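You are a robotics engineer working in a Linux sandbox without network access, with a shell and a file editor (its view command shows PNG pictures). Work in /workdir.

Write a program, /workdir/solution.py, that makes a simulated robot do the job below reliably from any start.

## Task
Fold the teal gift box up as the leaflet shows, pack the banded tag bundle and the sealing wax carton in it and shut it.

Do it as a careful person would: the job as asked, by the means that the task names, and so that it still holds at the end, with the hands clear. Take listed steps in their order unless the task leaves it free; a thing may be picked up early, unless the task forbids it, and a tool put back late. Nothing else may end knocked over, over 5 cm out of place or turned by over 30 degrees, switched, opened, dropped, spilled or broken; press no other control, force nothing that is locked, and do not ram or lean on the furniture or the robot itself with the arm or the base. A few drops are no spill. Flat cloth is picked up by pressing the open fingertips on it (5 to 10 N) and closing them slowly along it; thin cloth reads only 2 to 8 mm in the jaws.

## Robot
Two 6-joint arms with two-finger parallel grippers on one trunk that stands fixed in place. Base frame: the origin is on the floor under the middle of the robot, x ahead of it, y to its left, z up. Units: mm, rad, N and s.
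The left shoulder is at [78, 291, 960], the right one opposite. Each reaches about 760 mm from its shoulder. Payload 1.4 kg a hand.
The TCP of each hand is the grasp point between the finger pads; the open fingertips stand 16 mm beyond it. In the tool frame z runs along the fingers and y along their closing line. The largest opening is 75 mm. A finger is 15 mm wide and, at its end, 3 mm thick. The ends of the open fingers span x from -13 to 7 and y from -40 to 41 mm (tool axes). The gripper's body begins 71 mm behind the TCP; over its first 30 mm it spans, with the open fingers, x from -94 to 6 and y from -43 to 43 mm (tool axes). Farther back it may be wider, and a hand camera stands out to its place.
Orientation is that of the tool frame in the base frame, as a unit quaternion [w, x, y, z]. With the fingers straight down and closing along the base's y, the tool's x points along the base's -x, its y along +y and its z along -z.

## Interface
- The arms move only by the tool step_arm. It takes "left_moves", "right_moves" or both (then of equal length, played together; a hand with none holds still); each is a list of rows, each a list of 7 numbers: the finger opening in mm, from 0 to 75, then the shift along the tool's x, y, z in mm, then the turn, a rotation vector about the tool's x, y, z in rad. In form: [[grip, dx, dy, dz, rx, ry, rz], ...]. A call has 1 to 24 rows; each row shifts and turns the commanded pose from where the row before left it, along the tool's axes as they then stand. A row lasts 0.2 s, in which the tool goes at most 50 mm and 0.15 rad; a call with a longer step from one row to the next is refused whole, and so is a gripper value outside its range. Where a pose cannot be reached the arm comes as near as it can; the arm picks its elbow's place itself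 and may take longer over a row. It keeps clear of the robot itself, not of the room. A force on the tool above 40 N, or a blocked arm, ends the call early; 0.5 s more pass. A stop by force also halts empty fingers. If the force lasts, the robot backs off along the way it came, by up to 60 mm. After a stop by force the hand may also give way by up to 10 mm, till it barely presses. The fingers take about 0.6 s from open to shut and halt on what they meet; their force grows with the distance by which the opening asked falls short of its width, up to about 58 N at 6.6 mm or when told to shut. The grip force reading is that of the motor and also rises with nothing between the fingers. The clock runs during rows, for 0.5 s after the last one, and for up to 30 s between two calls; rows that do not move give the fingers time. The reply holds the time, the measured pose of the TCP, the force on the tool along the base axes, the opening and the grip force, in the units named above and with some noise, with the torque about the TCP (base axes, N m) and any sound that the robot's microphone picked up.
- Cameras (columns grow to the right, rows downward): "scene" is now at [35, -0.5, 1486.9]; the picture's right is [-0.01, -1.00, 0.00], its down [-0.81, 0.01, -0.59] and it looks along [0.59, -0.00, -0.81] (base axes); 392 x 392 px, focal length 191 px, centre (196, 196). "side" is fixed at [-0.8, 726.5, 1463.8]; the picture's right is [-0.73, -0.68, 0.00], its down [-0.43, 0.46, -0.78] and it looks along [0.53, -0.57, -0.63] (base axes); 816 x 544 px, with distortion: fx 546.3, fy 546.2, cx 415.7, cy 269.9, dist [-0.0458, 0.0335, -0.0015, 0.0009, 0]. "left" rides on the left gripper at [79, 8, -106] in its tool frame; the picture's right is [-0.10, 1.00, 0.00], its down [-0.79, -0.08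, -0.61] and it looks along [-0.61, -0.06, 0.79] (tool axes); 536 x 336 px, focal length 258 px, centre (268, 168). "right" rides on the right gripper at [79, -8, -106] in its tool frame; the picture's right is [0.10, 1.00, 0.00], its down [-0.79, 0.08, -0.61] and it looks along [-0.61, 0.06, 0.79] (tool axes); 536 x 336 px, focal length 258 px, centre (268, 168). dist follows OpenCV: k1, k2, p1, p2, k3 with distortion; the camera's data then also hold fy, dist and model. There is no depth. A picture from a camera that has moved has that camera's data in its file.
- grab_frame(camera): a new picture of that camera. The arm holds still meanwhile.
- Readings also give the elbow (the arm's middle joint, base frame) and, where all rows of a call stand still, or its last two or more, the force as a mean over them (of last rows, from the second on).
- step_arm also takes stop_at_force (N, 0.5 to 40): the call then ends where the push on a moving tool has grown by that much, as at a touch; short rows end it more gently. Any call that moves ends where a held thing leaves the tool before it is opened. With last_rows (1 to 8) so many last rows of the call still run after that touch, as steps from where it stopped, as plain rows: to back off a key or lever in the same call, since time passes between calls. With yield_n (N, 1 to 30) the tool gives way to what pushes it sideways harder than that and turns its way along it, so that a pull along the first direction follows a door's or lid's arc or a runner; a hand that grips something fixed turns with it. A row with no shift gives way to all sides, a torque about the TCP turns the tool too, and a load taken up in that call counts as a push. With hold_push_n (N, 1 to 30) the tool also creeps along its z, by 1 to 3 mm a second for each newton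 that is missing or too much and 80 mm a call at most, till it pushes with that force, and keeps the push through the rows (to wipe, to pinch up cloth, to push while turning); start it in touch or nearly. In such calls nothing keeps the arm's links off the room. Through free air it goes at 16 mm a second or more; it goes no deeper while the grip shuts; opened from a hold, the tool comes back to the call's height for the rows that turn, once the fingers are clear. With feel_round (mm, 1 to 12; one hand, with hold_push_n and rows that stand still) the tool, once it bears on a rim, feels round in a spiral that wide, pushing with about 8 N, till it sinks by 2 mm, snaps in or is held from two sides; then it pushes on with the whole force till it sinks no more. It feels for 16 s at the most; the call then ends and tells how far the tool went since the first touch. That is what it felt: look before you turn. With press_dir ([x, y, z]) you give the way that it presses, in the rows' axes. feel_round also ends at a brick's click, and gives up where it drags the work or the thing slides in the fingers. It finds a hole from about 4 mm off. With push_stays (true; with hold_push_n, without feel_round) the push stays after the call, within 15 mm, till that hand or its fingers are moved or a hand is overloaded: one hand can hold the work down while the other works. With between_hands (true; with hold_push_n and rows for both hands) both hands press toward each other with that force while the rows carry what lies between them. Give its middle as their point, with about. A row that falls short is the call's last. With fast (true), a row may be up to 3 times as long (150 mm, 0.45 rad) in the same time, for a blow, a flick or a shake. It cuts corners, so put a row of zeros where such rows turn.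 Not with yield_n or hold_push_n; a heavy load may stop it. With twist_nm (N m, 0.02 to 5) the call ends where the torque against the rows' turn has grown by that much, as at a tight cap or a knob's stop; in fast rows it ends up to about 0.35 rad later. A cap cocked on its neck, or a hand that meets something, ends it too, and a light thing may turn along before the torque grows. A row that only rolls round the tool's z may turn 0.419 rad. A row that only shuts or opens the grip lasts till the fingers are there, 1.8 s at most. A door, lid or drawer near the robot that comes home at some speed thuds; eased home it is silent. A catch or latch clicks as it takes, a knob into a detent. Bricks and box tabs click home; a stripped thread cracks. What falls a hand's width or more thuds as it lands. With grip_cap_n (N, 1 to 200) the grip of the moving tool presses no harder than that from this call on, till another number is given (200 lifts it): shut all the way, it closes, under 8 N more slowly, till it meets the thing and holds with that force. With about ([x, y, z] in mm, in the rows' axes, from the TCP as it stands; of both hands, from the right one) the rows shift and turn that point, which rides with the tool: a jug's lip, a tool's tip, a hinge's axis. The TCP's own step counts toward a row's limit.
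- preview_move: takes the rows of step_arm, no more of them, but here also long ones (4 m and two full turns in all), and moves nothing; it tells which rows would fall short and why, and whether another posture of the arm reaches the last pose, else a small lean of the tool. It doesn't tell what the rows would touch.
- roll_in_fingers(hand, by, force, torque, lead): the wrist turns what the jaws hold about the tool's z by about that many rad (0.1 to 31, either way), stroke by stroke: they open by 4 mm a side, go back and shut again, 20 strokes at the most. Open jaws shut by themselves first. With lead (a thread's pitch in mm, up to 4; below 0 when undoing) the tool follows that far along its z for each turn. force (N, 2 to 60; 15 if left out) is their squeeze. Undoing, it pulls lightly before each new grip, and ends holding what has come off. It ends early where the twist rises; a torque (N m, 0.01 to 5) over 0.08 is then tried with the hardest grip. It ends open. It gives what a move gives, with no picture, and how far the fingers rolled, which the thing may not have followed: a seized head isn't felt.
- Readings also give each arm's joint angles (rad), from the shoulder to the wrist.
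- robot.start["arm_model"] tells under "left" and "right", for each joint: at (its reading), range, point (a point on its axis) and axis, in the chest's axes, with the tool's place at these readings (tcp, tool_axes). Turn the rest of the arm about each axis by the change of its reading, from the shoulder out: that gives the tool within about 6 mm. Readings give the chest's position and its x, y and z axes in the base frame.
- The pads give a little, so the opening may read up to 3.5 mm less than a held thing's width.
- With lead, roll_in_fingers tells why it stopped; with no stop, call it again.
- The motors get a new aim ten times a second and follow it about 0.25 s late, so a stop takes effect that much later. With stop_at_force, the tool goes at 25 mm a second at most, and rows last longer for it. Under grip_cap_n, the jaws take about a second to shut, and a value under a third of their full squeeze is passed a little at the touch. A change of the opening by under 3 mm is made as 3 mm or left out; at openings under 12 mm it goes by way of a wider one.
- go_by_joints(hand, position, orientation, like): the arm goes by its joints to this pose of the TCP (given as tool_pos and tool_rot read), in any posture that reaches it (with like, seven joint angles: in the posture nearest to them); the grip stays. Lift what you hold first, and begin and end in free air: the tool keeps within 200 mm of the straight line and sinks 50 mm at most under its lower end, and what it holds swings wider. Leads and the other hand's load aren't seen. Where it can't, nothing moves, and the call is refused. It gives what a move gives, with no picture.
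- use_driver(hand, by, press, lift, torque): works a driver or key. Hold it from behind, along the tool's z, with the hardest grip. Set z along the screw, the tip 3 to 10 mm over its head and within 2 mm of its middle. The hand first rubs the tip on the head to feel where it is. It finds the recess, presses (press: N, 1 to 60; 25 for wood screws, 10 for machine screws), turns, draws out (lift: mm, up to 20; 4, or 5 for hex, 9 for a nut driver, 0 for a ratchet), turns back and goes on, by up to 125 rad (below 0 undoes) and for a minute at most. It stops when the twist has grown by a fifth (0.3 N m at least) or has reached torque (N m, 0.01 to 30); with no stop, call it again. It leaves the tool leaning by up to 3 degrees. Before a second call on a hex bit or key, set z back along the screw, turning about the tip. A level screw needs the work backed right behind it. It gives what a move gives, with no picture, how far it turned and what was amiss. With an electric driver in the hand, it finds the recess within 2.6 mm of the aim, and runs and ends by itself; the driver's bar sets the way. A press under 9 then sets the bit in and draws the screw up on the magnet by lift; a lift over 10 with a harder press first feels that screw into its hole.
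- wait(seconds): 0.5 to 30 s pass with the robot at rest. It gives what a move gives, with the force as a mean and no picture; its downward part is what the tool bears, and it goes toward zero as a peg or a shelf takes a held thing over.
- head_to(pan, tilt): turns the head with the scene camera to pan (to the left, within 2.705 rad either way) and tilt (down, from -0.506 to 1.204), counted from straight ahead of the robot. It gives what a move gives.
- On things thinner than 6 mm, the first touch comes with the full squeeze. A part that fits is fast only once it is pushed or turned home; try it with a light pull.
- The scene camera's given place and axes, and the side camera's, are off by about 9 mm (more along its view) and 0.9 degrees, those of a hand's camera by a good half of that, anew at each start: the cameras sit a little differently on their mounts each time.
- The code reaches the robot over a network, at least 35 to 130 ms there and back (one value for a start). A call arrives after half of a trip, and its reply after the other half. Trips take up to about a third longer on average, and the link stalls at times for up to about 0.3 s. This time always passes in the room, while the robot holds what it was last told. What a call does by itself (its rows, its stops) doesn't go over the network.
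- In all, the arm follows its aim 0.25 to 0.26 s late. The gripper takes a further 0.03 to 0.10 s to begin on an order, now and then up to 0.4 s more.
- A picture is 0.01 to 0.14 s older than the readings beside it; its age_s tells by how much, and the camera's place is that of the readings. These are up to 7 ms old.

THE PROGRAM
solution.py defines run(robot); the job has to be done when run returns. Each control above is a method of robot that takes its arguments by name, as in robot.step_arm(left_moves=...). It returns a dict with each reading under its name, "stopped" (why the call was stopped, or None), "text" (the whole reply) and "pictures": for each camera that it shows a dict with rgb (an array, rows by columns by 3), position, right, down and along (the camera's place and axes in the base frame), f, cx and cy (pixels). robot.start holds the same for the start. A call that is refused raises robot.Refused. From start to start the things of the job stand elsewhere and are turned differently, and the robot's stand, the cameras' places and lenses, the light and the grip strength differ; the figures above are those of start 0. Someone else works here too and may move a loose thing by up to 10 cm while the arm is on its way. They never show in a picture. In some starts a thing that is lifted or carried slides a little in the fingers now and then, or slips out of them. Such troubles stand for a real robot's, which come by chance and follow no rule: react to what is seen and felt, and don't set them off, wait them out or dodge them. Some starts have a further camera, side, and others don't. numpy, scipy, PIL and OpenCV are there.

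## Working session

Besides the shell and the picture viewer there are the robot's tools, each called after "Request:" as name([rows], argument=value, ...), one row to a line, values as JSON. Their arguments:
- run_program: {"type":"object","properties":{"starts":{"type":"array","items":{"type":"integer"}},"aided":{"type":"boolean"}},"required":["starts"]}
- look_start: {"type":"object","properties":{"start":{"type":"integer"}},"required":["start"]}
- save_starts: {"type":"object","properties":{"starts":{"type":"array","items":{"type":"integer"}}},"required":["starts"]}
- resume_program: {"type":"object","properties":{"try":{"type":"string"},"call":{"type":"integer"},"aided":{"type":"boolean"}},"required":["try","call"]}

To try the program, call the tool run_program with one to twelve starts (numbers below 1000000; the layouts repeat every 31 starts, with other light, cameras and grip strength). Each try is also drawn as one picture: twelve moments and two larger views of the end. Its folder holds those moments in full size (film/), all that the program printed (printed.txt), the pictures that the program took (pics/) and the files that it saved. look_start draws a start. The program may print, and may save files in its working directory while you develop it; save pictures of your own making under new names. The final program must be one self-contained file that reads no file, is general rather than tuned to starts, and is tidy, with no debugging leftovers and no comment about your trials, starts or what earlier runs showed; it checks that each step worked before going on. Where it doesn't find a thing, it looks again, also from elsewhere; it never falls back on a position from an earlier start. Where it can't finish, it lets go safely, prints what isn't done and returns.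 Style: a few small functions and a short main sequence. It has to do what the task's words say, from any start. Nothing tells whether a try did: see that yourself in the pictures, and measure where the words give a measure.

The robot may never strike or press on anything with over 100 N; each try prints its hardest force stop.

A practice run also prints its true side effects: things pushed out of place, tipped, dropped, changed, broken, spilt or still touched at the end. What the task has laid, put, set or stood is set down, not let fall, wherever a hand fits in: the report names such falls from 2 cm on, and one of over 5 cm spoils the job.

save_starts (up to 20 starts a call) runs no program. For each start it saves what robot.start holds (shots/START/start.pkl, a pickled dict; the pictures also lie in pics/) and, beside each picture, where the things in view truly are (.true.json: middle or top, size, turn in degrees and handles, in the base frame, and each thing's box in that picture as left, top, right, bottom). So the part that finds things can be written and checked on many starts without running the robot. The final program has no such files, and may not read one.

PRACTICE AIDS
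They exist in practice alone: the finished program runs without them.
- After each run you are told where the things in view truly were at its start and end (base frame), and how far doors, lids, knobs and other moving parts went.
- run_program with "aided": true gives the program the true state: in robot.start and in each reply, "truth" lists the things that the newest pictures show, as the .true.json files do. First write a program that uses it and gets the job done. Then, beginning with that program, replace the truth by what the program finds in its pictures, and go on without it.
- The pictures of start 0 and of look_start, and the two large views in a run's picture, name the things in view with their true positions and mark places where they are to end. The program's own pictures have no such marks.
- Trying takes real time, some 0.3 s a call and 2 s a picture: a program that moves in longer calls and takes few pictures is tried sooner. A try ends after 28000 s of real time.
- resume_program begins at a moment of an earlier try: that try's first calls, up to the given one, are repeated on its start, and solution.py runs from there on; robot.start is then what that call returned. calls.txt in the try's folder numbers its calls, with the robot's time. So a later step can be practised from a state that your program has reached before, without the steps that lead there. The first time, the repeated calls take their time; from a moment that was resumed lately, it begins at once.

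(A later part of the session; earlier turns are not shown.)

Request:
run_program(starts=[0,1,3,6,8,11,13,14,19,23,27,28], aided=true)

```text
start 0: the program ran to its end; ended at 1140 s after 602 calls; force stops 0; side effects: none; picture: runs/065_start0/film.png
truly, at the start (base frame, mm): teal gift box middle [488.0, 198.0, 751.0], turned -12.0 degrees; banded tag bundle middle [687.0, -248.0, 764.0], turned 28.0 degrees; teal gift box inside top [488.0, 200.0, 753.0], turned -12.0 degrees; sealing wax carton middle [644.0, -157.0, 764.0], turned 21.0 degrees; teal gift box left front ear middle [347.0, 113.0, 751.0], turned to -0.0 degrees (shut 90.0, open 0.0); teal gift box left side middle [371.0, 223.0, 751.0], turned to -0.0 degrees (shut 90.0, open 0.0); teal gift box front wall middle [464.0, 88.0, 751.0], turned to -0.0 degrees (shut 90.0, open 0.0); teal gift box wall top middle [458.0, 60.0, 751.0], turned to -0.0 degrees (shut 90.0, open 0.0); teal gift box inner wall middle [452.0, 32.0, 751.0], turned to 0.0 degrees (shut 90.0, open 0.0); teal gift box left back ear middle [394.0, 332.0, 751.0], turned to 0.0 degrees (shut 90.0, open 0.0); teal gift box back wall middle [511.0, 308.0, 751.0], turned to 0.0 degrees (shut 90.0, open 0.0); teal gift box right front ear middle [581.0, 63.0, 751.0], turned to -0.0 degrees (shut 90.0, open 0.0); teal gift box right side middle [605.0, 173.0, 751.0], turned to 0.0 degrees (shut 90.0, open 0.0); teal gift box left lid wing middle [428.0, 439.0, 751.0], turned to 0.0 degrees (shut 90.0, open 0.0); teal gift box lid middle [534.0, 412.0, 751.0], turned to 0.0 degrees (shut 90.0, open 0.0); teal gift box right back ear middle [628.0, 282.0, 751.0], turned to 0.0 degrees (shut 90.0, open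 0.0)
truly, at the end (base frame, mm): banded tag bundle middle [505.0, 13.0, 761.0], turned -5.0 degrees; sealing wax carton middle [484.0, -53.0, 761.0], turned -7.0 degrees; teal gift box wall top middle [481.0, -107.0, 803.0], turned to 80.3 degrees (shut 90.0, open 0.0); teal gift box inner wall middle [481.0, -103.0, 779.0], turned to 98.8 degrees (shut 90.0, open 0.0); teal gift box lid flap middle [481.0, -98.0, 775.0], turned to 85.3 degrees (shut 90.0, open 0.0)
truly, parts that move: teal gift box left front ear turns from 90 (shut) to 0 (open) degrees: -0 at the start, -10.9 to 145.8 on the way, 89.6 at the end; teal gift box left side turns from 90 (shut) to 0 (open) degrees: -0 at the start, -0 to 139.8 on the way, 89.6 at the end; teal gift box front wall turns from 90 (shut) to 0 (open) degrees: -0 at the start, -0.1 to 90.5 on the way, 89.5 at the end; teal gift box wall top turns from 90 (shut) to 0 (open) degrees: -0 at the start, -0.4 to 81.8 on the way, 80.3 at the end; teal gift box inner wall turns from 90 (shut) to 0 (open) degrees: 0 at the start, 0 to 109.9 on the way, 98.8 at the end; teal gift box left back ear turns from 90 (shut) to 0 (open) degrees: 0 at the start, -10.8 to 159.5 on the way, 89.5 at the end; teal gift box back wall turns from 90 (shut) to 0 (open) degrees: 0 at the start, -0.6 to 90.5 on the way, 87.8 at the end; teal gift box right front ear turns from 90 (shut) to 0 (open) degrees: -0 at the start, -9.2 to 143.9 on the way, 89.6 at the end
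real 5258 sim 1140

start 1: the program ran to its end; ended at 952 s after 490 calls; force stops 0; side effects: none; picture: runs/065_start1/film.png
truly, at the start (base frame, mm): teal gift box middle [469.0, 169.0, 751.0], turned -18.0 degrees; banded tag bundle middle [564.0, -96.0, 764.0], turned 139.0 degrees; teal gift box inside top [469.0, 171.0, 753.0], turned -18.0 degrees; sealing wax carton middle [494.0, -167.0, 764.0], turned 132.0 degrees; teal gift box left lid wing middle [434.0, 415.0, 751.0], turned to 0.0 degrees (shut 90.0, open 0.0); teal gift box left back ear middle [390.0, 313.0, 751.0], turned to 0.0 degrees (shut 90.0, open 0.0); teal gift box left side middle [355.0, 206.0, 751.0], turned to 0.0 degrees (shut 90.0, open 0.0); teal gift box lid middle [537.0, 378.0, 751.0], turned to 0.0 degrees (shut 90.0, open 0.0); teal gift box lid flap middle [569.0, 475.0, 751.0], turned to 0.0 degrees (shut 90.0, open 0.0); teal gift box back wall middle [504.0, 276.0, 751.0], turned to -0.0 degrees (shut 90.0, open 0.0)
truly, at the end (base frame, mm): 
truly, parts that move: teal gift box left lid wing turns from 90 (shut) to 0 (open) degrees: 0 at the start, 0 to 165.5 on the way, 91.5 at the end; teal gift box left back ear turns from 90 (shut) to 0 (open) degrees: 0 at the start, -13.3 to 160.5 on the way, 89.2 at the end; teal gift box left side turns from 90 (shut) to 0 (open) degrees: 0 at the start, 0 to 141 on the way, 89.6 at the end; teal gift box lid turns from 90 (shut) to 0 (open) degrees: 0 at the start, -0.9 to 93.9 on the way, 93.9 at the end; teal gift box lid flap turns from 90 (shut) to 0 (open) degrees: 0 at the start, 0 to 118.3 on the way, 86 at the end; teal gift box back wall turns from 90 (shut) to 0 (open) degrees: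 -0 at the start, -0.2 to 90.5 on the way, 88.4 at the end; teal gift box inner wall turns from 90 (shut) to 0 (open) degrees: -0 at the start, -0 to 108.8 on the way, 92.6 at the end; teal gift box wall top turns from 90 (shut) to 0 (open) degrees: -0 at the start, -0 to 88.2 on the way, 86.6 at the end
real 4694 sim 952

start 3: the program ran to its end; ended at 991 s after 511 calls; force stops 0; side effects: none; picture: runs/065_start3/film.png
truly, at the start (base frame, mm): teal gift box middle [408.0, 242.0, 751.0], turned 26.0 degrees; banded tag bundle middle [555.0, -130.0, 764.0], turned 146.0 degrees; teal gift box inside top [408.0, 244.0, 753.0], turned 26.0 degrees; sealing wax carton middle [495.0, -210.0, 764.0], turned 139.0 degrees; teal gift box back wall middle [359.0, 343.0, 751.0], turned to 0.0 degrees (shut 90.0, open 0.0); teal gift box left side middle [301.0, 190.0, 751.0], turned to 0.0 degrees (shut 90.0, open 0.0); teal gift box left back ear middle [252.0, 290.0, 751.0], turned to 0.0 degrees (shut 90.0, open 0.0); teal gift box right side middle [516.0, 294.0, 751.0], turned to -0.0 degrees (shut 90.0, open 0.0); teal gift box right back ear middle [467.0, 395.0, 751.0], turned to 0.0 degrees (shut 90.0, open 0.0); teal gift box front wall middle [457.0, 141.0, 751.0], turned to -0.0 degrees (shut 90.0, open 0.0); teal gift box lid middle [313.0, 439.0, 751.0], turned to 0.0 degrees (shut 90.0, open 0.0); teal gift box left front ear middle [350.0, 89.0, 751.0], turned to -0.0 degrees (shut 90.0, open 0.0); teal gift box left lid wing middle [213.0, 395.0, 751.0], turned to 0.0 degrees (shut 90.0, open 0.0); teal gift box wall top middle [470.0, 115.0, 751.0], turned to -0.0 degrees (shut 90.0, open 0.0); teal gift box right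 lid wing middle [410.0, 490.0, 751.0], turned to 0.0 degrees (shut 90.0, open 0.0); teal gift box inner wall middle [482.0, 90.0, 751.0], turned to 0.0 degrees (shut 90.0, open 0.0)
truly, at the end (base frame, mm): teal gift box wall top middle [349.0, -92.0, 803.0], turned to 87.7 degrees (shut 90.0, open 0.0); teal gift box front wall middle [349.0, -95.0, 777.0], turned to 89.4 degrees (shut 90.0, open 0.0); teal gift box inner wall middle [349.0, -88.0, 778.0], turned to 91.5 degrees (shut 90.0, open 0.0); teal gift box lid flap middle [349.0, -83.0, 782.0], turned to 87.5 degrees (shut 90.0, open 0.0); small order board middle [525.0, -170.0, 753.0], turned 143.0 degrees
truly, parts that move: teal gift box back wall turns from 90 (shut) to 0 (open) degrees: 0 at the start, -0.2 to 90.7 on the way, 87.5 at the end; teal gift box left side turns from 90 (shut) to 0 (open) degrees: 0 at the start, 0 to 138.2 on the way, 89.5 at the end; teal gift box left back ear turns from 90 (shut) to 0 (open) degrees: 0 at the start, -7.5 to 161.2 on the way, 93.3 at the end; teal gift box right side turns from 90 (shut) to 0 (open) degrees: -0 at the start, -0 to 140.5 on the way, 89.7 at the end; teal gift box right back ear turns from 90 (shut) to 0 (open) degrees: 0 at the start, -12.6 to 163 on the way, 93.6 at the end; teal gift box front wall turns from 90 (shut) to 0 (open) degrees: -0 at the start, -0.1 to 90.5 on the way, 89.4 at the end; teal gift box lid turns from 90 (shut) to 0 (open) degrees: 0 at the start, -0.8 to 92.2 on the way, 92.1 at the end; teal gift box left front ear turns from 90 (shut) to 0 (open) degrees: -0 at the start, -7.5 to 149.6 on the way, 89.6 at the end
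real 4886 sim 991

start 6: the program ran to its end; ended at 1160 s after 623 calls; force stops 2, the hardest at 40 N; side effects: none; picture: runs/065_start6/film.png
truly, at the start (base frame, mm): teal gift box middle [330.0, 215.0, 751.0], turned -9.0 degrees; banded tag bundle middle [405.0, -114.0, 764.0], turned 149.0 degrees; teal gift box inside top [330.0, 217.0, 753.0], turned -9.0 degrees; sealing wax carton middle [348.0, -197.0, 764.0], turned 142.0 degrees; teal gift box back wall middle [347.0, 326.0, 751.0], turned to -0.0 degrees (shut 90.0, open 0.0); teal gift box left side middle [211.0, 234.0, 751.0], turned to -0.0 degrees (shut 90.0, open 0.0); teal gift box left back ear middle [229.0, 344.0, 751.0], turned to 0.0 degrees (shut 90.0, open 0.0); teal gift box front wall middle [312.0, 104.0, 751.0], turned to -0.0 degrees (shut 90.0, open 0.0); teal gift box right side middle [448.0, 197.0, 751.0], turned to 0.0 degrees (shut 90.0, open 0.0); teal gift box right back ear middle [465.0, 307.0, 751.0], turned to 0.0 degrees (shut 90.0, open 0.0); teal gift box left front ear middle [194.0, 123.0, 751.0], turned to -0.0 degrees (shut 90.0, open 0.0); teal gift box wall top middle [307.0, 76.0, 751.0], turned to -0.0 degrees (shut 90.0, open 0.0); teal gift box lid middle [364.0, 432.0, 751.0], turned to 0.0 degrees (shut 90.0, open 0.0); teal gift box inner wall middle [303.0, 48.0, 751.0], turned to -0.0 degrees (shut 90.0, open 0.0); teal gift box right front ear middle [430.0, 86.0, 751.0], turned to -0.0 degrees (shut 90.0, open 0.0); teal gift box left lid wing middle [256.0, 452.0, 751.0], turned to 0.0 degrees (shut 90.0, open 0.0)
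truly, at the end (base frame, mm): teal gift box middle [354.0, 79.0, 751.0], turned -8.0 degrees; banded tag bundle middle [351.0, 118.0, 761.0], turned 172.0 degrees; teal gift box inside top [354.0, 80.0, 753.0], turned -8.0 degrees; sealing wax carton middle [354.0, 44.0, 761.0], turned 173.0 degrees; teal gift box left lid wing middle [276.0, 168.0, 869.0], turned to 91.3 degrees (shut 90.0, open 0.0); small order board middle [375.0, -172.0, 753.0], turned 147.0 degrees; teal gift box lid middle [367.0, 176.0, 870.0], turned to 53.4 degrees (shut 90.0, open 0.0); teal gift box lid flap middle [362.0, 140.0, 963.0], turned to 35.2 degrees (shut 90.0, open 0.0); teal gift box back wall middle [368.0, 181.0, 771.0], turned to 51.1 degrees (shut 90.0, open 0.0); teal gift box right lid wing middle [452.0, 145.0, 869.0], turned to 94.0 degrees (shut 90.0, open 0.0); teal gift box right back ear middle [430.0, 154.0, 777.0], turned to 88.0 degrees (shut 90.0, open 0.0)
truly, parts that move: teal gift box back wall turns from 90 (shut) to 0 (open) degrees: -0 at the start, -0.8 to 90.5 on the way, 51.1 at the end; teal gift box left side turns from 90 (shut) to 0 (open) degrees: -0 at the start, -0 to 139.6 on the way, 89.1 at the end; teal gift box left back ear turns from 90 (shut) to 0 (open) degrees: 0 at the start, -10.3 to 159.5 on the way, 89.4 at the end; teal gift box front wall turns from 90 (shut) to 0 (open) degrees: -0 at the start, -0.2 to 90.5 on the way, 89.5 at the end; teal gift box right side turns from 90 (shut) to 0 (open) degrees: 0 at the start, 0 to 140.5 on the way, 89.5 at the end; teal gift box right back ear turns from 90 (shut) to 0 (open) degrees: 0 at the start, -13.1 to 160.6 on the way, 88 at the end; teal gift box left front ear turns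 from 90 (shut) to 0 (open) degrees: -0 at the start, -10.3 to 143.4 on the way, 89.6 at the end; teal gift box wall top turns from 90 (shut) to 0 (open) degrees: -0 at the start, -0 to 82.9 on the way, 82.3 at the end
TROUBLE the lid does not stay shut
real 5453 sim 1160

start 8: the program ran to its end; ended at 905 s after 456 calls; force stops 0; side effects: none; picture: runs/065_start8/film.png
truly, at the start (base frame, mm): teal gift box middle [465.0, 165.0, 751.0], turned 24.0 degrees; banded tag bundle middle [377.0, -291.0, 764.0], turned -4.0 degrees; teal gift box inside top [464.0, 166.0, 753.0], turned 24.0 degrees; sealing wax carton middle [390.0, -192.0, 764.0], turned -11.0 degrees; teal gift box lid flap middle [334.0, 459.0, 751.0], turned to -0.0 degrees (shut 90.0, open 0.0); teal gift box left lid wing middle [275.0, 324.0, 751.0], turned to 0.0 degrees (shut 90.0, open 0.0); small order board middle [384.0, -242.0, 753.0], turned -7.0 degrees; teal gift box lid middle [376.0, 365.0, 751.0], turned to 0.0 degrees (shut 90.0, open 0.0); teal gift box left front ear middle [401.0, 14.0, 751.0], turned to -0.0 degrees (shut 90.0, open 0.0); teal gift box right lid wing middle [475.0, 413.0, 751.0], turned to 0.0 degrees (shut 90.0, open 0.0); teal gift box left side middle [356.0, 116.0, 751.0], turned to 0.0 degrees (shut 90.0, open 0.0); teal gift box left back ear middle [310.0, 219.0, 751.0], turned to 0.0 degrees (shut 90.0, open 0.0); teal gift box back wall middle [419.0, 268.0, 751.0], turned to -0.0 degrees (shut 90.0, open 0.0); teal gift box inner wall middle [534.0, 10.0, 751.0], turned to 0.0 degrees (shut 90.0, open 0.0); teal gift box wall top middle [522.0, 36.0, 751.0], turned to -0.0 degrees (shut 90.0, open 0.0); teal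 gift box front wall middle [511.0, 62.0, 751.0], turned to -0.0 degrees (shut 90.0, open 0.0)
truly, at the end (base frame, mm): teal gift box middle [397.0, -21.0, 751.0], turned 7.0 degrees; banded tag bundle middle [412.0, -49.0, 761.0], turned 7.0 degrees; sealing wax carton middle [394.0, 18.0, 761.0], turned 6.0 degrees; small order board middle [384.0, -242.0, 753.0], turned -7.0 degrees; teal gift box wall top middle [407.0, -103.0, 803.0], turned to 80.5 degrees (shut 90.0, open 0.0); teal gift box front wall middle [407.0, -107.0, 777.0], turned to 89.5 degrees (shut 90.0, open 0.0); teal gift box inner wall middle [407.0, -100.0, 779.0], turned to 98.6 degrees (shut 90.0, open 0.0); teal gift box lid flap middle [406.0, -96.0, 775.0], turned to 86.4 degrees (shut 90.0, open 0.0)
truly, parts that move: teal gift box lid flap turns from 90 (shut) to 0 (open) degrees: -0 at the start, -0 to 118.9 on the way, 86.4 at the end; teal gift box left lid wing turns from 90 (shut) to 0 (open) degrees: 0 at the start, 0 to 164.8 on the way, 91.2 at the end; teal gift box lid turns from 90 (shut) to 0 (open) degrees: 0 at the start, -0.9 to 93.6 on the way, 93.6 at the end; teal gift box left front ear turns from 90 (shut) to 0 (open) degrees: -0 at the start, -10.7 to 150.2 on the way, 89.6 at the end; teal gift box right lid wing turns from 90 (shut) to 0 (open) degrees: 0 at the start, 0 to 163.7 on the way, 91 at the end; teal gift box left side turns from 90 (shut) to 0 (open) degrees: 0 at the start, 0 to 139.7 on the way, 89.6 at the end; teal gift box left back ear turns from 90 (shut) to 0 (open) degrees: 0 at the start, -10.7 to 160.5 on the way, 89.6 at the end; teal gift box back wall turns from 90 (shut) to 0 (open) degrees: -0 at the start, -0.4 to 90.5 on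 the way, 88.7 at the end
real 4524 sim 905

start 11: the program ran to its end; ended at 1207 s after 632 calls; force stops 1, the hardest at 40 N; side effects: order board was pushed out of place; gift tags was dropped, not set down; banded tag bundle was let fall 6 cm into its place; picture: runs/065_start11/film.png
truly, at the start (base frame, mm): teal gift box middle [498.0, 227.0, 751.0], turned -1.0 degrees; banded tag bundle middle [496.0, -69.0, 764.0], turned 165.0 degrees; teal gift box inside top [498.0, 229.0, 753.0], turned -1.0 degrees; sealing wax carton middle [464.0, -164.0, 764.0], turned 158.0 degrees; teal gift box left side middle [379.0, 230.0, 751.0], turned to 0.0 degrees (shut 90.0, open 0.0); teal gift box left front ear middle [376.0, 117.0, 751.0], turned to -0.0 degrees (shut 90.0, open 0.0); teal gift box left back ear middle [381.0, 341.0, 751.0], turned to 0.0 degrees (shut 90.0, open 0.0); teal gift box front wall middle [496.0, 115.0, 751.0], turned to -0.0 degrees (shut 90.0, open 0.0); teal gift box back wall middle [501.0, 339.0, 751.0], turned to -0.0 degrees (shut 90.0, open 0.0); teal gift box wall top middle [495.0, 86.0, 751.0], turned to -0.0 degrees (shut 90.0, open 0.0); teal gift box inner wall middle [494.0, 57.0, 751.0], turned to -0.0 degrees (shut 90.0, open 0.0); teal gift box left lid wing middle [394.0, 452.0, 751.0], turned to 0.0 degrees (shut 90.0, open 0.0); teal gift box lid middle [503.0, 446.0, 751.0], turned to 0.0 degrees (shut 90.0, open 0.0); teal gift box right side middle [618.0, 224.0, 751.0], turned to 0.0 degrees (shut 90.0, open 0.0); teal gift box right front ear middle [615.0, 112.0, 751.0], turned to -0.0 degrees (shut 90.0, open 0.0); teal gift box right back ear middle [620.0, 336.0, 751.0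], turned to 0.0 degrees (shut 90.0, open 0.0)
truly, at the end (base frame, mm): banded tag bundle middle [480.0, 93.0, 761.0], turned -82.0 degrees; small order board middle [425.0, -179.0, 753.0], turned 167.0 degrees
truly, parts that move: teal gift box left side turns from 90 (shut) to 0 (open) degrees: 0 at the start, 0 to 140 on the way, 89.6 at the end; teal gift box left front ear turns from 90 (shut) to 0 (open) degrees: -0 at the start, -11.2 to 143.4 on the way, 89.6 at the end; teal gift box left back ear turns from 90 (shut) to 0 (open) degrees: 0 at the start, -11.1 to 159.6 on the way, 89.4 at the end; teal gift box front wall turns from 90 (shut) to 0 (open) degrees: -0 at the start, -0 to 91.6 on the way, 89.5 at the end; teal gift box back wall turns from 90 (shut) to 0 (open) degrees: -0 at the start, -1 to 90.5 on the way, 87.6 at the end; teal gift box wall top turns from 90 (shut) to 0 (open) degrees: -0 at the start, -0 to 96.8 on the way, 83.7 at the end; teal gift box inner wall turns from 90 (shut) to 0 (open) degrees: -0 at the start, -0 to 107.9 on the way, 95.5 at the end; teal gift box left lid wing turns from 90 (shut) to 0 (open) degrees: 0 at the start, 0 to 164.6 on the way, 91.5 at the end
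real 5656 sim 1207

start 13: the program ran to its end; ended at 948 s after 483 calls; force stops 0; side effects: none; picture: runs/065_start13/film.png
truly, at the start (base frame, mm): teal gift box middle [380.0, 128.0, 751.0], turned 9.0 degrees; banded tag bundle middle [536.0, -221.0, 764.0], turned 6.0 degrees; teal gift box inside top [380.0, 129.0, 753.0], turned 9.0 degrees; sealing wax carton middle [531.0, -121.0, 764.0], turned -1.0 degrees; teal gift box left side middle [262.0, 109.0, 751.0], turned to -0.0 degrees (shut 90.0, open 0.0); teal gift box left front ear middle [279.0, -2.0, 751.0], turned to -0.0 degrees (shut 90.0, open 0.0); teal gift box left back ear middle [245.0, 220.0, 751.0], turned to 0.0 degrees (shut 90.0, open 0.0); teal gift box front wall middle [397.0, 17.0, 751.0], turned to -0.0 degrees (shut 90.0, open 0.0); teal gift box back wall middle [363.0, 239.0, 751.0], turned to -0.0 degrees (shut 90.0, open 0.0); teal gift box wall top middle [402.0, -12.0, 751.0], turned to -0.0 degrees (shut 90.0, open 0.0); teal gift box inner wall middle [406.0, -40.0, 751.0], turned to -0.0 degrees (shut 90.0, open 0.0); teal gift box left lid wing middle [238.0, 331.0, 751.0], turned to 0.0 degrees (shut 90.0, open 0.0); teal gift box right side middle [498.0, 146.0, 751.0], turned to 0.0 degrees (shut 90.0, open 0.0); teal gift box lid middle [346.0, 344.0, 751.0], turned to 0.0 degrees (shut 90.0, open 0.0); teal gift box right front ear middle [515.0, 35.0, 751.0], turned to -0.0 degrees (shut 90.0, open 0.0); teal gift box right back ear middle [481.0, 257.0, 751.0], turned to 0.0 degrees (shut 90.0, open 0.0)
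truly, at the end (base frame, mm): small order board middle [534.0, -171.0, 753.0], turned 3.0 degrees; teal gift box wall top middle [369.0, -60.0, 803.0], turned to 80.6 degrees (shut 90.0, open 0.0); teal gift box front wall middle [368.0, -63.0, 777.0], turned to 89.5 degrees (shut 90.0, open 0.0)
truly, parts that move: teal gift box left side turns from 90 (shut) to 0 (open) degrees: -0 at the start, -0 to 140.2 on the way, 89.6 at the end; teal gift box left front ear turns from 90 (shut) to 0 (open) degrees: -0 at the start, -11.7 to 144.6 on the way, 89.6 at the end; teal gift box left back ear turns from 90 (shut) to 0 (open) degrees: 0 at the start, -11.7 to 161.1 on the way, 89.7 at the end; teal gift box front wall turns from 90 (shut) to 0 (open) degrees: -0 at the start, -0.3 to 91.9 on the way, 89.5 at the end; teal gift box back wall turns from 90 (shut) to 0 (open) degrees: -0 at the start, -0.9 to 90.5 on the way, 87.7 at the end; teal gift box wall top turns from 90 (shut) to 0 (open) degrees: -0 at the start, -0 to 82.4 on the way, 80.6 at the end; teal gift box inner wall turns from 90 (shut) to 0 (open) degrees: -0 at the start, -0.2 to 120.3 on the way, 98.5 at the end; teal gift box left lid wing turns from 90 (shut) to 0 (open) degrees: 0 at the start, 0 to 166.9 on the way, 92.2 at the end
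real 4642 sim 948

start 14: the program ran to its end; ended at 1090 s after 530 calls; force stops 1, the hardest at 40 N; side effects: none; picture: runs/065_start14/film.png
truly, at the start (base frame, mm): teal gift box middle [499.0, 108.0, 751.0], turned 5.0 degrees; banded tag bundle middle [751.0, -150.0, 764.0], turned 80.0 degrees; teal gift box inside top [499.0, 109.0, 753.0], turned 5.0 degrees; sealing wax carton middle [653.0, -127.0, 764.0], turned 73.0 degrees; teal gift box left side middle [380.0, 98.0, 751.0], turned to 0.0 degrees (shut 90.0, open 0.0); teal gift box left back ear middle [371.0, 210.0, 751.0], turned to 0.0 degrees (shut 90.0, open 0.0); teal gift box left front ear middle [389.0, -14.0, 751.0], turned to -0.0 degrees (shut 90.0, open 0.0); teal gift box left lid wing middle [373.0, 321.0, 751.0], turned to 0.0 degrees (shut 90.0, open 0.0); teal gift box back wall middle [490.0, 220.0, 751.0], turned to -0.0 degrees (shut 90.0, open 0.0); teal gift box inner wall middle [513.0, -61.0, 751.0], turned to -0.0 degrees (shut 90.0, open 0.0); teal gift box wall top middle [511.0, -33.0, 751.0], turned to -0.0 degrees (shut 90.0, open 0.0); teal gift box front wall middle [508.0, -4.0, 751.0], turned to -0.0 degrees (shut 90.0, open 0.0); teal gift box lid middle [482.0, 326.0, 751.0], turned to 0.0 degrees (shut 90.0, open 0.0); teal gift box right side middle [619.0, 117.0, 751.0], turned to 0.0 degrees (shut 90.0, open 0.0); teal gift box right back ear middle [610.0, 229.0, 751.0], turned to 0.0 degrees (shut 90.0, open 0.0); teal gift box right front ear middle [627.0, 5.0, 751.0], turned to -0.0 degrees (shut 90.0, open 0.0)
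truly, at the end (base frame, mm): teal gift box middle [491.0, -45.0, 751.0], turned 15.0 degrees; banded tag bundle middle [763.0, -165.0, 764.0], turned 93.0 degrees; teal gift box inside top [490.0, -43.0, 753.0], turned 15.0 degrees; sealing wax carton middle [458.0, -51.0, 761.0], turned -74.0 degrees; teal gift box lid flap middle [411.0, 256.0, 770.0], turned to 59.6 degrees (shut 90.0, open 0.0); teal gift box left front ear middle [449.0, -142.0, 778.0], turned to 89.8 degrees (shut 90.0, open 0.0); teal gift box left lid wing middle [348.0, 148.0, 771.0], turned to 91.4 degrees (shut 90.0, open 0.0); teal gift box wall top middle [512.0, -126.0, 803.0], turned to 81.9 degrees (shut 90.0, open 0.0); teal gift box lid middle [434.0, 167.0, 752.0], turned to -0.1 degrees (shut 90.0, open 0.0); teal gift box front wall middle [513.0, -129.0, 777.0], turned to 89.5 degrees (shut 90.0, open 0.0); teal gift box inner wall middle [511.0, -122.0, 778.0], turned to 97.2 degrees (shut 90.0, open 0.0); teal gift box left side middle [399.0, -69.0, 777.0], turned to 88.7 degrees (shut 90.0, open 0.0)
truly, parts that move: teal gift box left side turns from 90 (shut) to 0 (open) degrees: 0 at the start, 0 to 138.7 on the way, 88.7 at the end; teal gift box left back ear turns from 90 (shut) to 0 (open) degrees: 0 at the start, -8.5 to 159.1 on the way, 87.5 at the end; teal gift box left front ear turns from 90 (shut) to 0 (open) degrees: -0 at the start, -8.5 to 143.6 on the way, 89.8 at the end; teal gift box left lid wing turns from 90 (shut) to 0 (open) degrees: 0 at the start, 0 to 162.7 on the way, 91.4 at the end; teal gift box back wall turns from 90 (shut) to 0 (open) degrees: -0 at the start, -0.7 to 1 on the way, 0 at the end; teal gift box inner wall turns from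 90 (shut) to 0 (open) degrees: -0 at the start, -0 to 108.5 on the way, 97.2 at the end; teal gift box wall top turns from 90 (shut) to 0 (open) degrees: -0 at the start, -0 to 83.9 on the way, 81.9 at the end; teal gift box front wall turns from 90 (shut) to 0 (open) degrees: -0 at the start, -0.1 to 90.5 on the way, 89.5 at the end
TROUBLE the banded tag bundle could not be put in
real 4980 sim 1090

start 19: the program ran to its end; ended at 941 s after 475 calls; force stops 0; side effects: none; picture: runs/065_start19/film.png
truly, at the start (base frame, mm): teal gift box middle [483.0, 162.0, 751.0], turned 39.0 degrees; banded tag bundle middle [586.0, -178.0, 764.0], turned -122.0 degrees; teal gift box inside top [482.0, 163.0, 753.0], turned 39.0 degrees; sealing wax carton middle [668.0, -235.0, 764.0], turned -129.0 degrees; teal gift box lid flap middle [282.0, 414.0, 751.0], turned to 0.0 degrees (shut 90.0, open 0.0); teal gift box lid middle [346.0, 333.0, 751.0], turned to -0.0 degrees (shut 90.0, open 0.0); teal gift box right lid wing middle [430.0, 404.0, 751.0], turned to 0.0 degrees (shut 90.0, open 0.0); teal gift box left lid wing middle [259.0, 268.0, 751.0], turned to 0.0 degrees (shut 90.0, open 0.0); teal gift box back wall middle [413.0, 250.0, 751.0], turned to -0.0 degrees (shut 90.0, open 0.0); teal gift box right back ear middle [507.0, 324.0, 751.0], turned to 0.0 degrees (shut 90.0, open 0.0); teal gift box left back ear middle [320.0, 175.0, 751.0], turned to 0.0 degrees (shut 90.0, open 0.0)
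truly, at the end (base frame, mm): teal gift box middle [406.0, -49.0, 751.0], turned 4.0 degrees; banded tag bundle middle [373.0, -59.0, 761.0], turned -85.0 degrees; sealing wax carton middle [448.0, -60.0, 761.0], turned -87.0 degrees; teal gift box wall top middle [412.0, -132.0, 803.0], turned to 79.9 degrees (shut 90.0, open 0.0); teal gift box front wall middle [412.0, -135.0, 777.0], turned to 89.5 degrees (shut 90.0, open 0.0); teal gift box inner wall middle [412.0, -128.0, 779.0], turned to 99.2 degrees (shut 90.0, open 0.0); teal gift box lid flap middle [412.0, -124.0, 780.0], turned to 86.7 degrees (shut 90.0, open 0.0); teal gift box right front ear middle [477.0, -127.0, 777.0], turned to 89.6 degrees (shut 90.0, open 0.0); teal gift box left side middle [312.0, -56.0, 777.0], turned to 89.5 degrees (shut 90.0, open 0.0)
truly, parts that move: teal gift box lid flap turns from 90 (shut) to 0 (open) degrees: 0 at the start, 0 to 124.1 on the way, 86.7 at the end; teal gift box lid turns from 90 (shut) to 0 (open) degrees: -0 at the start, -0.7 to 93 on the way, 93 at the end; teal gift box right lid wing turns from 90 (shut) to 0 (open) degrees: 0 at the start, 0 to 166 on the way, 92.5 at the end; teal gift box left lid wing turns from 90 (shut) to 0 (open) degrees: 0 at the start, 0 to 161.7 on the way, 89.9 at the end; teal gift box back wall turns from 90 (shut) to 0 (open) degrees: -0 at the start, -0.9 to 90.5 on the way, 87.6 at the end; teal gift box right back ear turns from 90 (shut) to 0 (open) degrees: 0 at the start, -13.1 to 158.8 on the way, 89.4 at the end; teal gift box left back ear turns from 90 (shut) to 0 (open) degrees: 0 at the start, -11.7 to 158.5 on the way, 89.4 at the end; teal gift box left front ear turns from 90 (shut) to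 0 (open) degrees: -0 at the start, -11.7 to 143.8 on the way, 89.6 at the end
real 4625 sim 941

start 23: the program ran to its end; ended at 1210 s after 655 calls; force stops 1, the hardest at 40 N; side effects: none; picture: runs/065_start23/film.png
truly, at the start (base frame, mm): teal gift box middle [534.0, 102.0, 751.0], turned 20.0 degrees; banded tag bundle middle [604.0, -312.0, 764.0], turned 14.0 degrees; teal gift box inside top [534.0, 104.0, 753.0], turned 20.0 degrees; sealing wax carton middle [585.0, -214.0, 764.0], turned 7.0 degrees; teal gift box lid flap middle [424.0, 405.0, 751.0], turned to 0.0 degrees (shut 90.0, open 0.0); teal gift box left lid wing middle [355.0, 274.0, 751.0], turned to 0.0 degrees (shut 90.0, open 0.0); teal gift box lid middle [459.0, 308.0, 751.0], turned to 0.0 degrees (shut 90.0, open 0.0); teal gift box left back ear middle [384.0, 167.0, 751.0], turned to 0.0 degrees (shut 90.0, open 0.0); teal gift box right lid wing middle [561.0, 349.0, 751.0], turned to 0.0 degrees (shut 90.0, open 0.0); teal gift box back wall middle [496.0, 208.0, 751.0], turned to -0.0 degrees (shut 90.0, open 0.0); teal gift box right back ear middle [608.0, 248.0, 751.0], turned to 0.0 degrees (shut 90.0, open 0.0)
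truly, at the end (base frame, mm): small order board middle [595.0, -263.0, 753.0], turned 11.0 degrees; teal gift box wall top middle [504.0, -135.0, 803.0], turned to 81.1 degrees (shut 90.0, open 0.0); teal gift box front wall middle [504.0, -139.0, 777.0], turned to 89.5 degrees (shut 90.0, open 0.0); teal gift box lid flap middle [504.0, -127.0, 776.0], turned to 85.6 degrees (shut 90.0, open 0.0)
truly, parts that move: teal gift box lid flap turns from 90 (shut) to 0 (open) degrees: 0 at the start, 0 to 119.8 on the way, 85.6 at the end; teal gift box left lid wing turns from 90 (shut) to 0 (open) degrees: 0 at the start, 0 to 168.2 on the way, 94.4 at the end; teal gift box lid turns from 90 (shut) to 0 (open) degrees: 0 at the start, -0.9 to 94.2 on the way, 94.2 at the end; teal gift box left back ear turns from 90 (shut) to 0 (open) degrees: 0 at the start, -13.9 to 158.5 on the way, 90.8 at the end; teal gift box right lid wing turns from 90 (shut) to 0 (open) degrees: 0 at the start, 0 to 165.6 on the way, 92.4 at the end; teal gift box back wall turns from 90 (shut) to 0 (open) degrees: -0 at the start, -0.6 to 90.5 on the way, 87.7 at the end; teal gift box right back ear turns from 90 (shut) to 0 (open) degrees: 0 at the start, -11.3 to 162.6 on the way, 89.7 at the end; teal gift box left front ear turns from 90 (shut) to 0 (open) degrees: -0 at the start, -13.9 to 146.6 on the way, 89.6 at the end
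real 5599 sim 1210

start 27: the program ran to its end; ended at 1332 s after 659 calls; force stops 1, the hardest at 40 N; side effects: none; picture: runs/065_start27/film.png
truly, at the start (base frame, mm): teal gift box middle [520.0, 132.0, 751.0], turned 34.0 degrees; banded tag bundle middle [654.0, -155.0, 764.0], turned 100.0 degrees; teal gift box inside top [519.0, 133.0, 753.0], turned 34.0 degrees; sealing wax carton middle [554.0, -168.0, 764.0], turned 93.0 degrees; teal gift box lid flap middle [340.0, 399.0, 751.0], turned to 0.0 degrees (shut 90.0, open 0.0); teal gift box lid middle [398.0, 314.0, 751.0], turned to -0.0 degrees (shut 90.0, open 0.0); teal gift box left lid wing middle [305.0, 255.0, 751.0], turned to 0.0 degrees (shut 90.0, open 0.0); teal gift box right lid wing middle [487.0, 378.0, 751.0], turned to 0.0 degrees (shut 90.0, open 0.0); teal gift box back wall middle [458.0, 225.0, 751.0], turned to -0.0 degrees (shut 90.0, open 0.0); teal gift box left back ear middle [359.0, 158.0, 751.0], turned to 0.0 degrees (shut 90.0, open 0.0); teal gift box right back ear middle [557.0, 292.0, 751.0], turned to 0.0 degrees (shut 90.0, open 0.0)
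truly, at the end (base frame, mm): banded tag bundle middle [509.0, -22.0, 761.0], turned -81.0 degrees; sealing wax carton middle [433.0, -28.0, 761.0], turned -77.0 degrees; teal gift box wall top middle [483.0, -104.0, 803.0], turned to 78.6 degrees (shut 90.0, open 0.0); teal gift box front wall middle [484.0, -107.0, 777.0], turned to 89.6 degrees (shut 90.0, open 0.0); teal gift box inner wall middle [482.0, -100.0, 779.0], turned to 100.4 degrees (shut 90.0, open 0.0); teal gift box lid flap middle [481.0, -95.0, 775.0], turned to 85.2 degrees (shut 90.0, open 0.0); teal gift box left side middle [372.0, -43.0, 777.0], turned to 89.7 degrees (shut 90.0, open 0.0)
truly, parts that move: teal gift box lid flap turns from 90 (shut) to 0 (open) degrees: 0 at the start, 0 to 120.5 on the way, 85.2 at the end; teal gift box lid turns from 90 (shut) to 0 (open) degrees: -0 at the start, -0.8 to 94.6 on the way, 94.6 at the end; teal gift box left lid wing turns from 90 (shut) to 0 (open) degrees: 0 at the start, 0 to 165.4 on the way, 94 at the end; teal gift box right lid wing turns from 90 (shut) to 0 (open) degrees: 0 at the start, 0 to 164.2 on the way, 91.9 at the end; teal gift box back wall turns from 90 (shut) to 0 (open) degrees: -0 at the start, -0.3 to 90.5 on the way, 87.7 at the end; teal gift box left back ear turns from 90 (shut) to 0 (open) degrees: 0 at the start, -9.9 to 160.1 on the way, 89.6 at the end; teal gift box right back ear turns from 90 (shut) to 0 (open) degrees: 0 at the start, -11.1 to 159.3 on the way, 89.5 at the end; teal gift box left front ear turns from 90 (shut) to 0 (open) degrees: -0 at the start, -9.9 to 143.7 on the way, 89.6 at the end
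real 5983 sim 1332

start 28: the program ran to its end; ended at 1356 s after 662 calls; force stops 0; side effects: none; picture: runs/065_start28/film.png
truly, at the start (base frame, mm): teal gift box middle [414.0, 118.0, 751.0], turned -26.0 degrees; banded tag bundle middle [479.0, -286.0, 764.0], turned -43.0 degrees; teal gift box inside top [415.0, 120.0, 753.0], turned -26.0 degrees; sealing wax carton middle [551.0, -217.0, 764.0], turned -50.0 degrees; teal gift box left front ear middle [257.0, 71.0, 751.0], turned to -0.0 degrees (shut 90.0, open 0.0); teal gift box left side middle [307.0, 172.0, 751.0], turned to 0.0 degrees (shut 90.0, open 0.0); teal gift box front wall middle [364.0, 18.0, 751.0], turned to -0.0 degrees (shut 90.0, open 0.0); teal gift box wall top middle [351.0, -8.0, 751.0], turned to -0.0 degrees (shut 90.0, open 0.0); teal gift box inner wall middle [339.0, -34.0, 751.0], turned to 0.0 degrees (shut 90.0, open 0.0); teal gift box left back ear middle [357.0, 272.0, 751.0], turned to 0.0 degrees (shut 90.0, open 0.0); teal gift box back wall middle [464.0, 219.0, 751.0], turned to -0.0 degrees (shut 90.0, open 0.0); teal gift box right front ear middle [471.0, -35.0, 751.0], turned to -0.0 degrees (shut 90.0, open 0.0); teal gift box right side middle [521.0, 65.0, 751.0], turned to 0.0 degrees (shut 90.0, open 0.0); teal gift box right back ear middle [571.0, 166.0, 751.0], turned to 0.0 degrees (shut 90.0, open 0.0); teal gift box left lid wing middle [415.0, 366.0, 751.0], turned to 0.0 degrees (shut 90.0, open 0.0); small order board middle [515.0, -252.0, 753.0], turned -46.0 degrees
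truly, at the end (base frame, mm): small order board middle [515.0, -252.0, 753.0], turned -46.0 degrees; teal gift box wall top middle [363.0, -113.0, 803.0], turned to 78.2 degrees (shut 90.0, open 0.0); teal gift box front wall middle [362.0, -116.0, 777.0], turned to 89.6 degrees (shut 90.0, open 0.0); teal gift box inner wall middle [363.0, -109.0, 779.0], turned to 100.8 degrees (shut 90.0, open 0.0); teal gift box lid flap middle [363.0, -105.0, 775.0], turned to 85.2 degrees (shut 90.0, open 0.0)
truly, parts that move: teal gift box left front ear turns from 90 (shut) to 0 (open) degrees: -0 at the start, -8.8 to 149.5 on the way, 89.6 at the end; teal gift box left side turns from 90 (shut) to 0 (open) degrees: 0 at the start, 0 to 138.9 on the way, 89.6 at the end; teal gift box front wall turns from 90 (shut) to 0 (open) degrees: -0 at the start, -0.1 to 90.6 on the way, 89.6 at the end; teal gift box wall top turns from 90 (shut) to 0 (open) degrees: -0 at the start, -0.6 to 79.2 on the way, 78.2 at the end; teal gift box inner wall turns from 90 (shut) to 0 (open) degrees: 0 at the start, 0 to 126.5 on the way, 100.8 at the end; teal gift box left back ear turns from 90 (shut) to 0 (open) degrees: 0 at the start, -8.8 to 161.6 on the way, 89.6 at the end; teal gift box back wall turns from 90 (shut) to 0 (open) degrees: -0 at the start, -0.2 to 90.5 on the way, 87.7 at the end; teal gift box right front ear turns from 90 (shut) to 0 (open) degrees: -0 at the start, -12.8 to 144.3 on the way, 89.6 at the end
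real 6253 sim 1356
```

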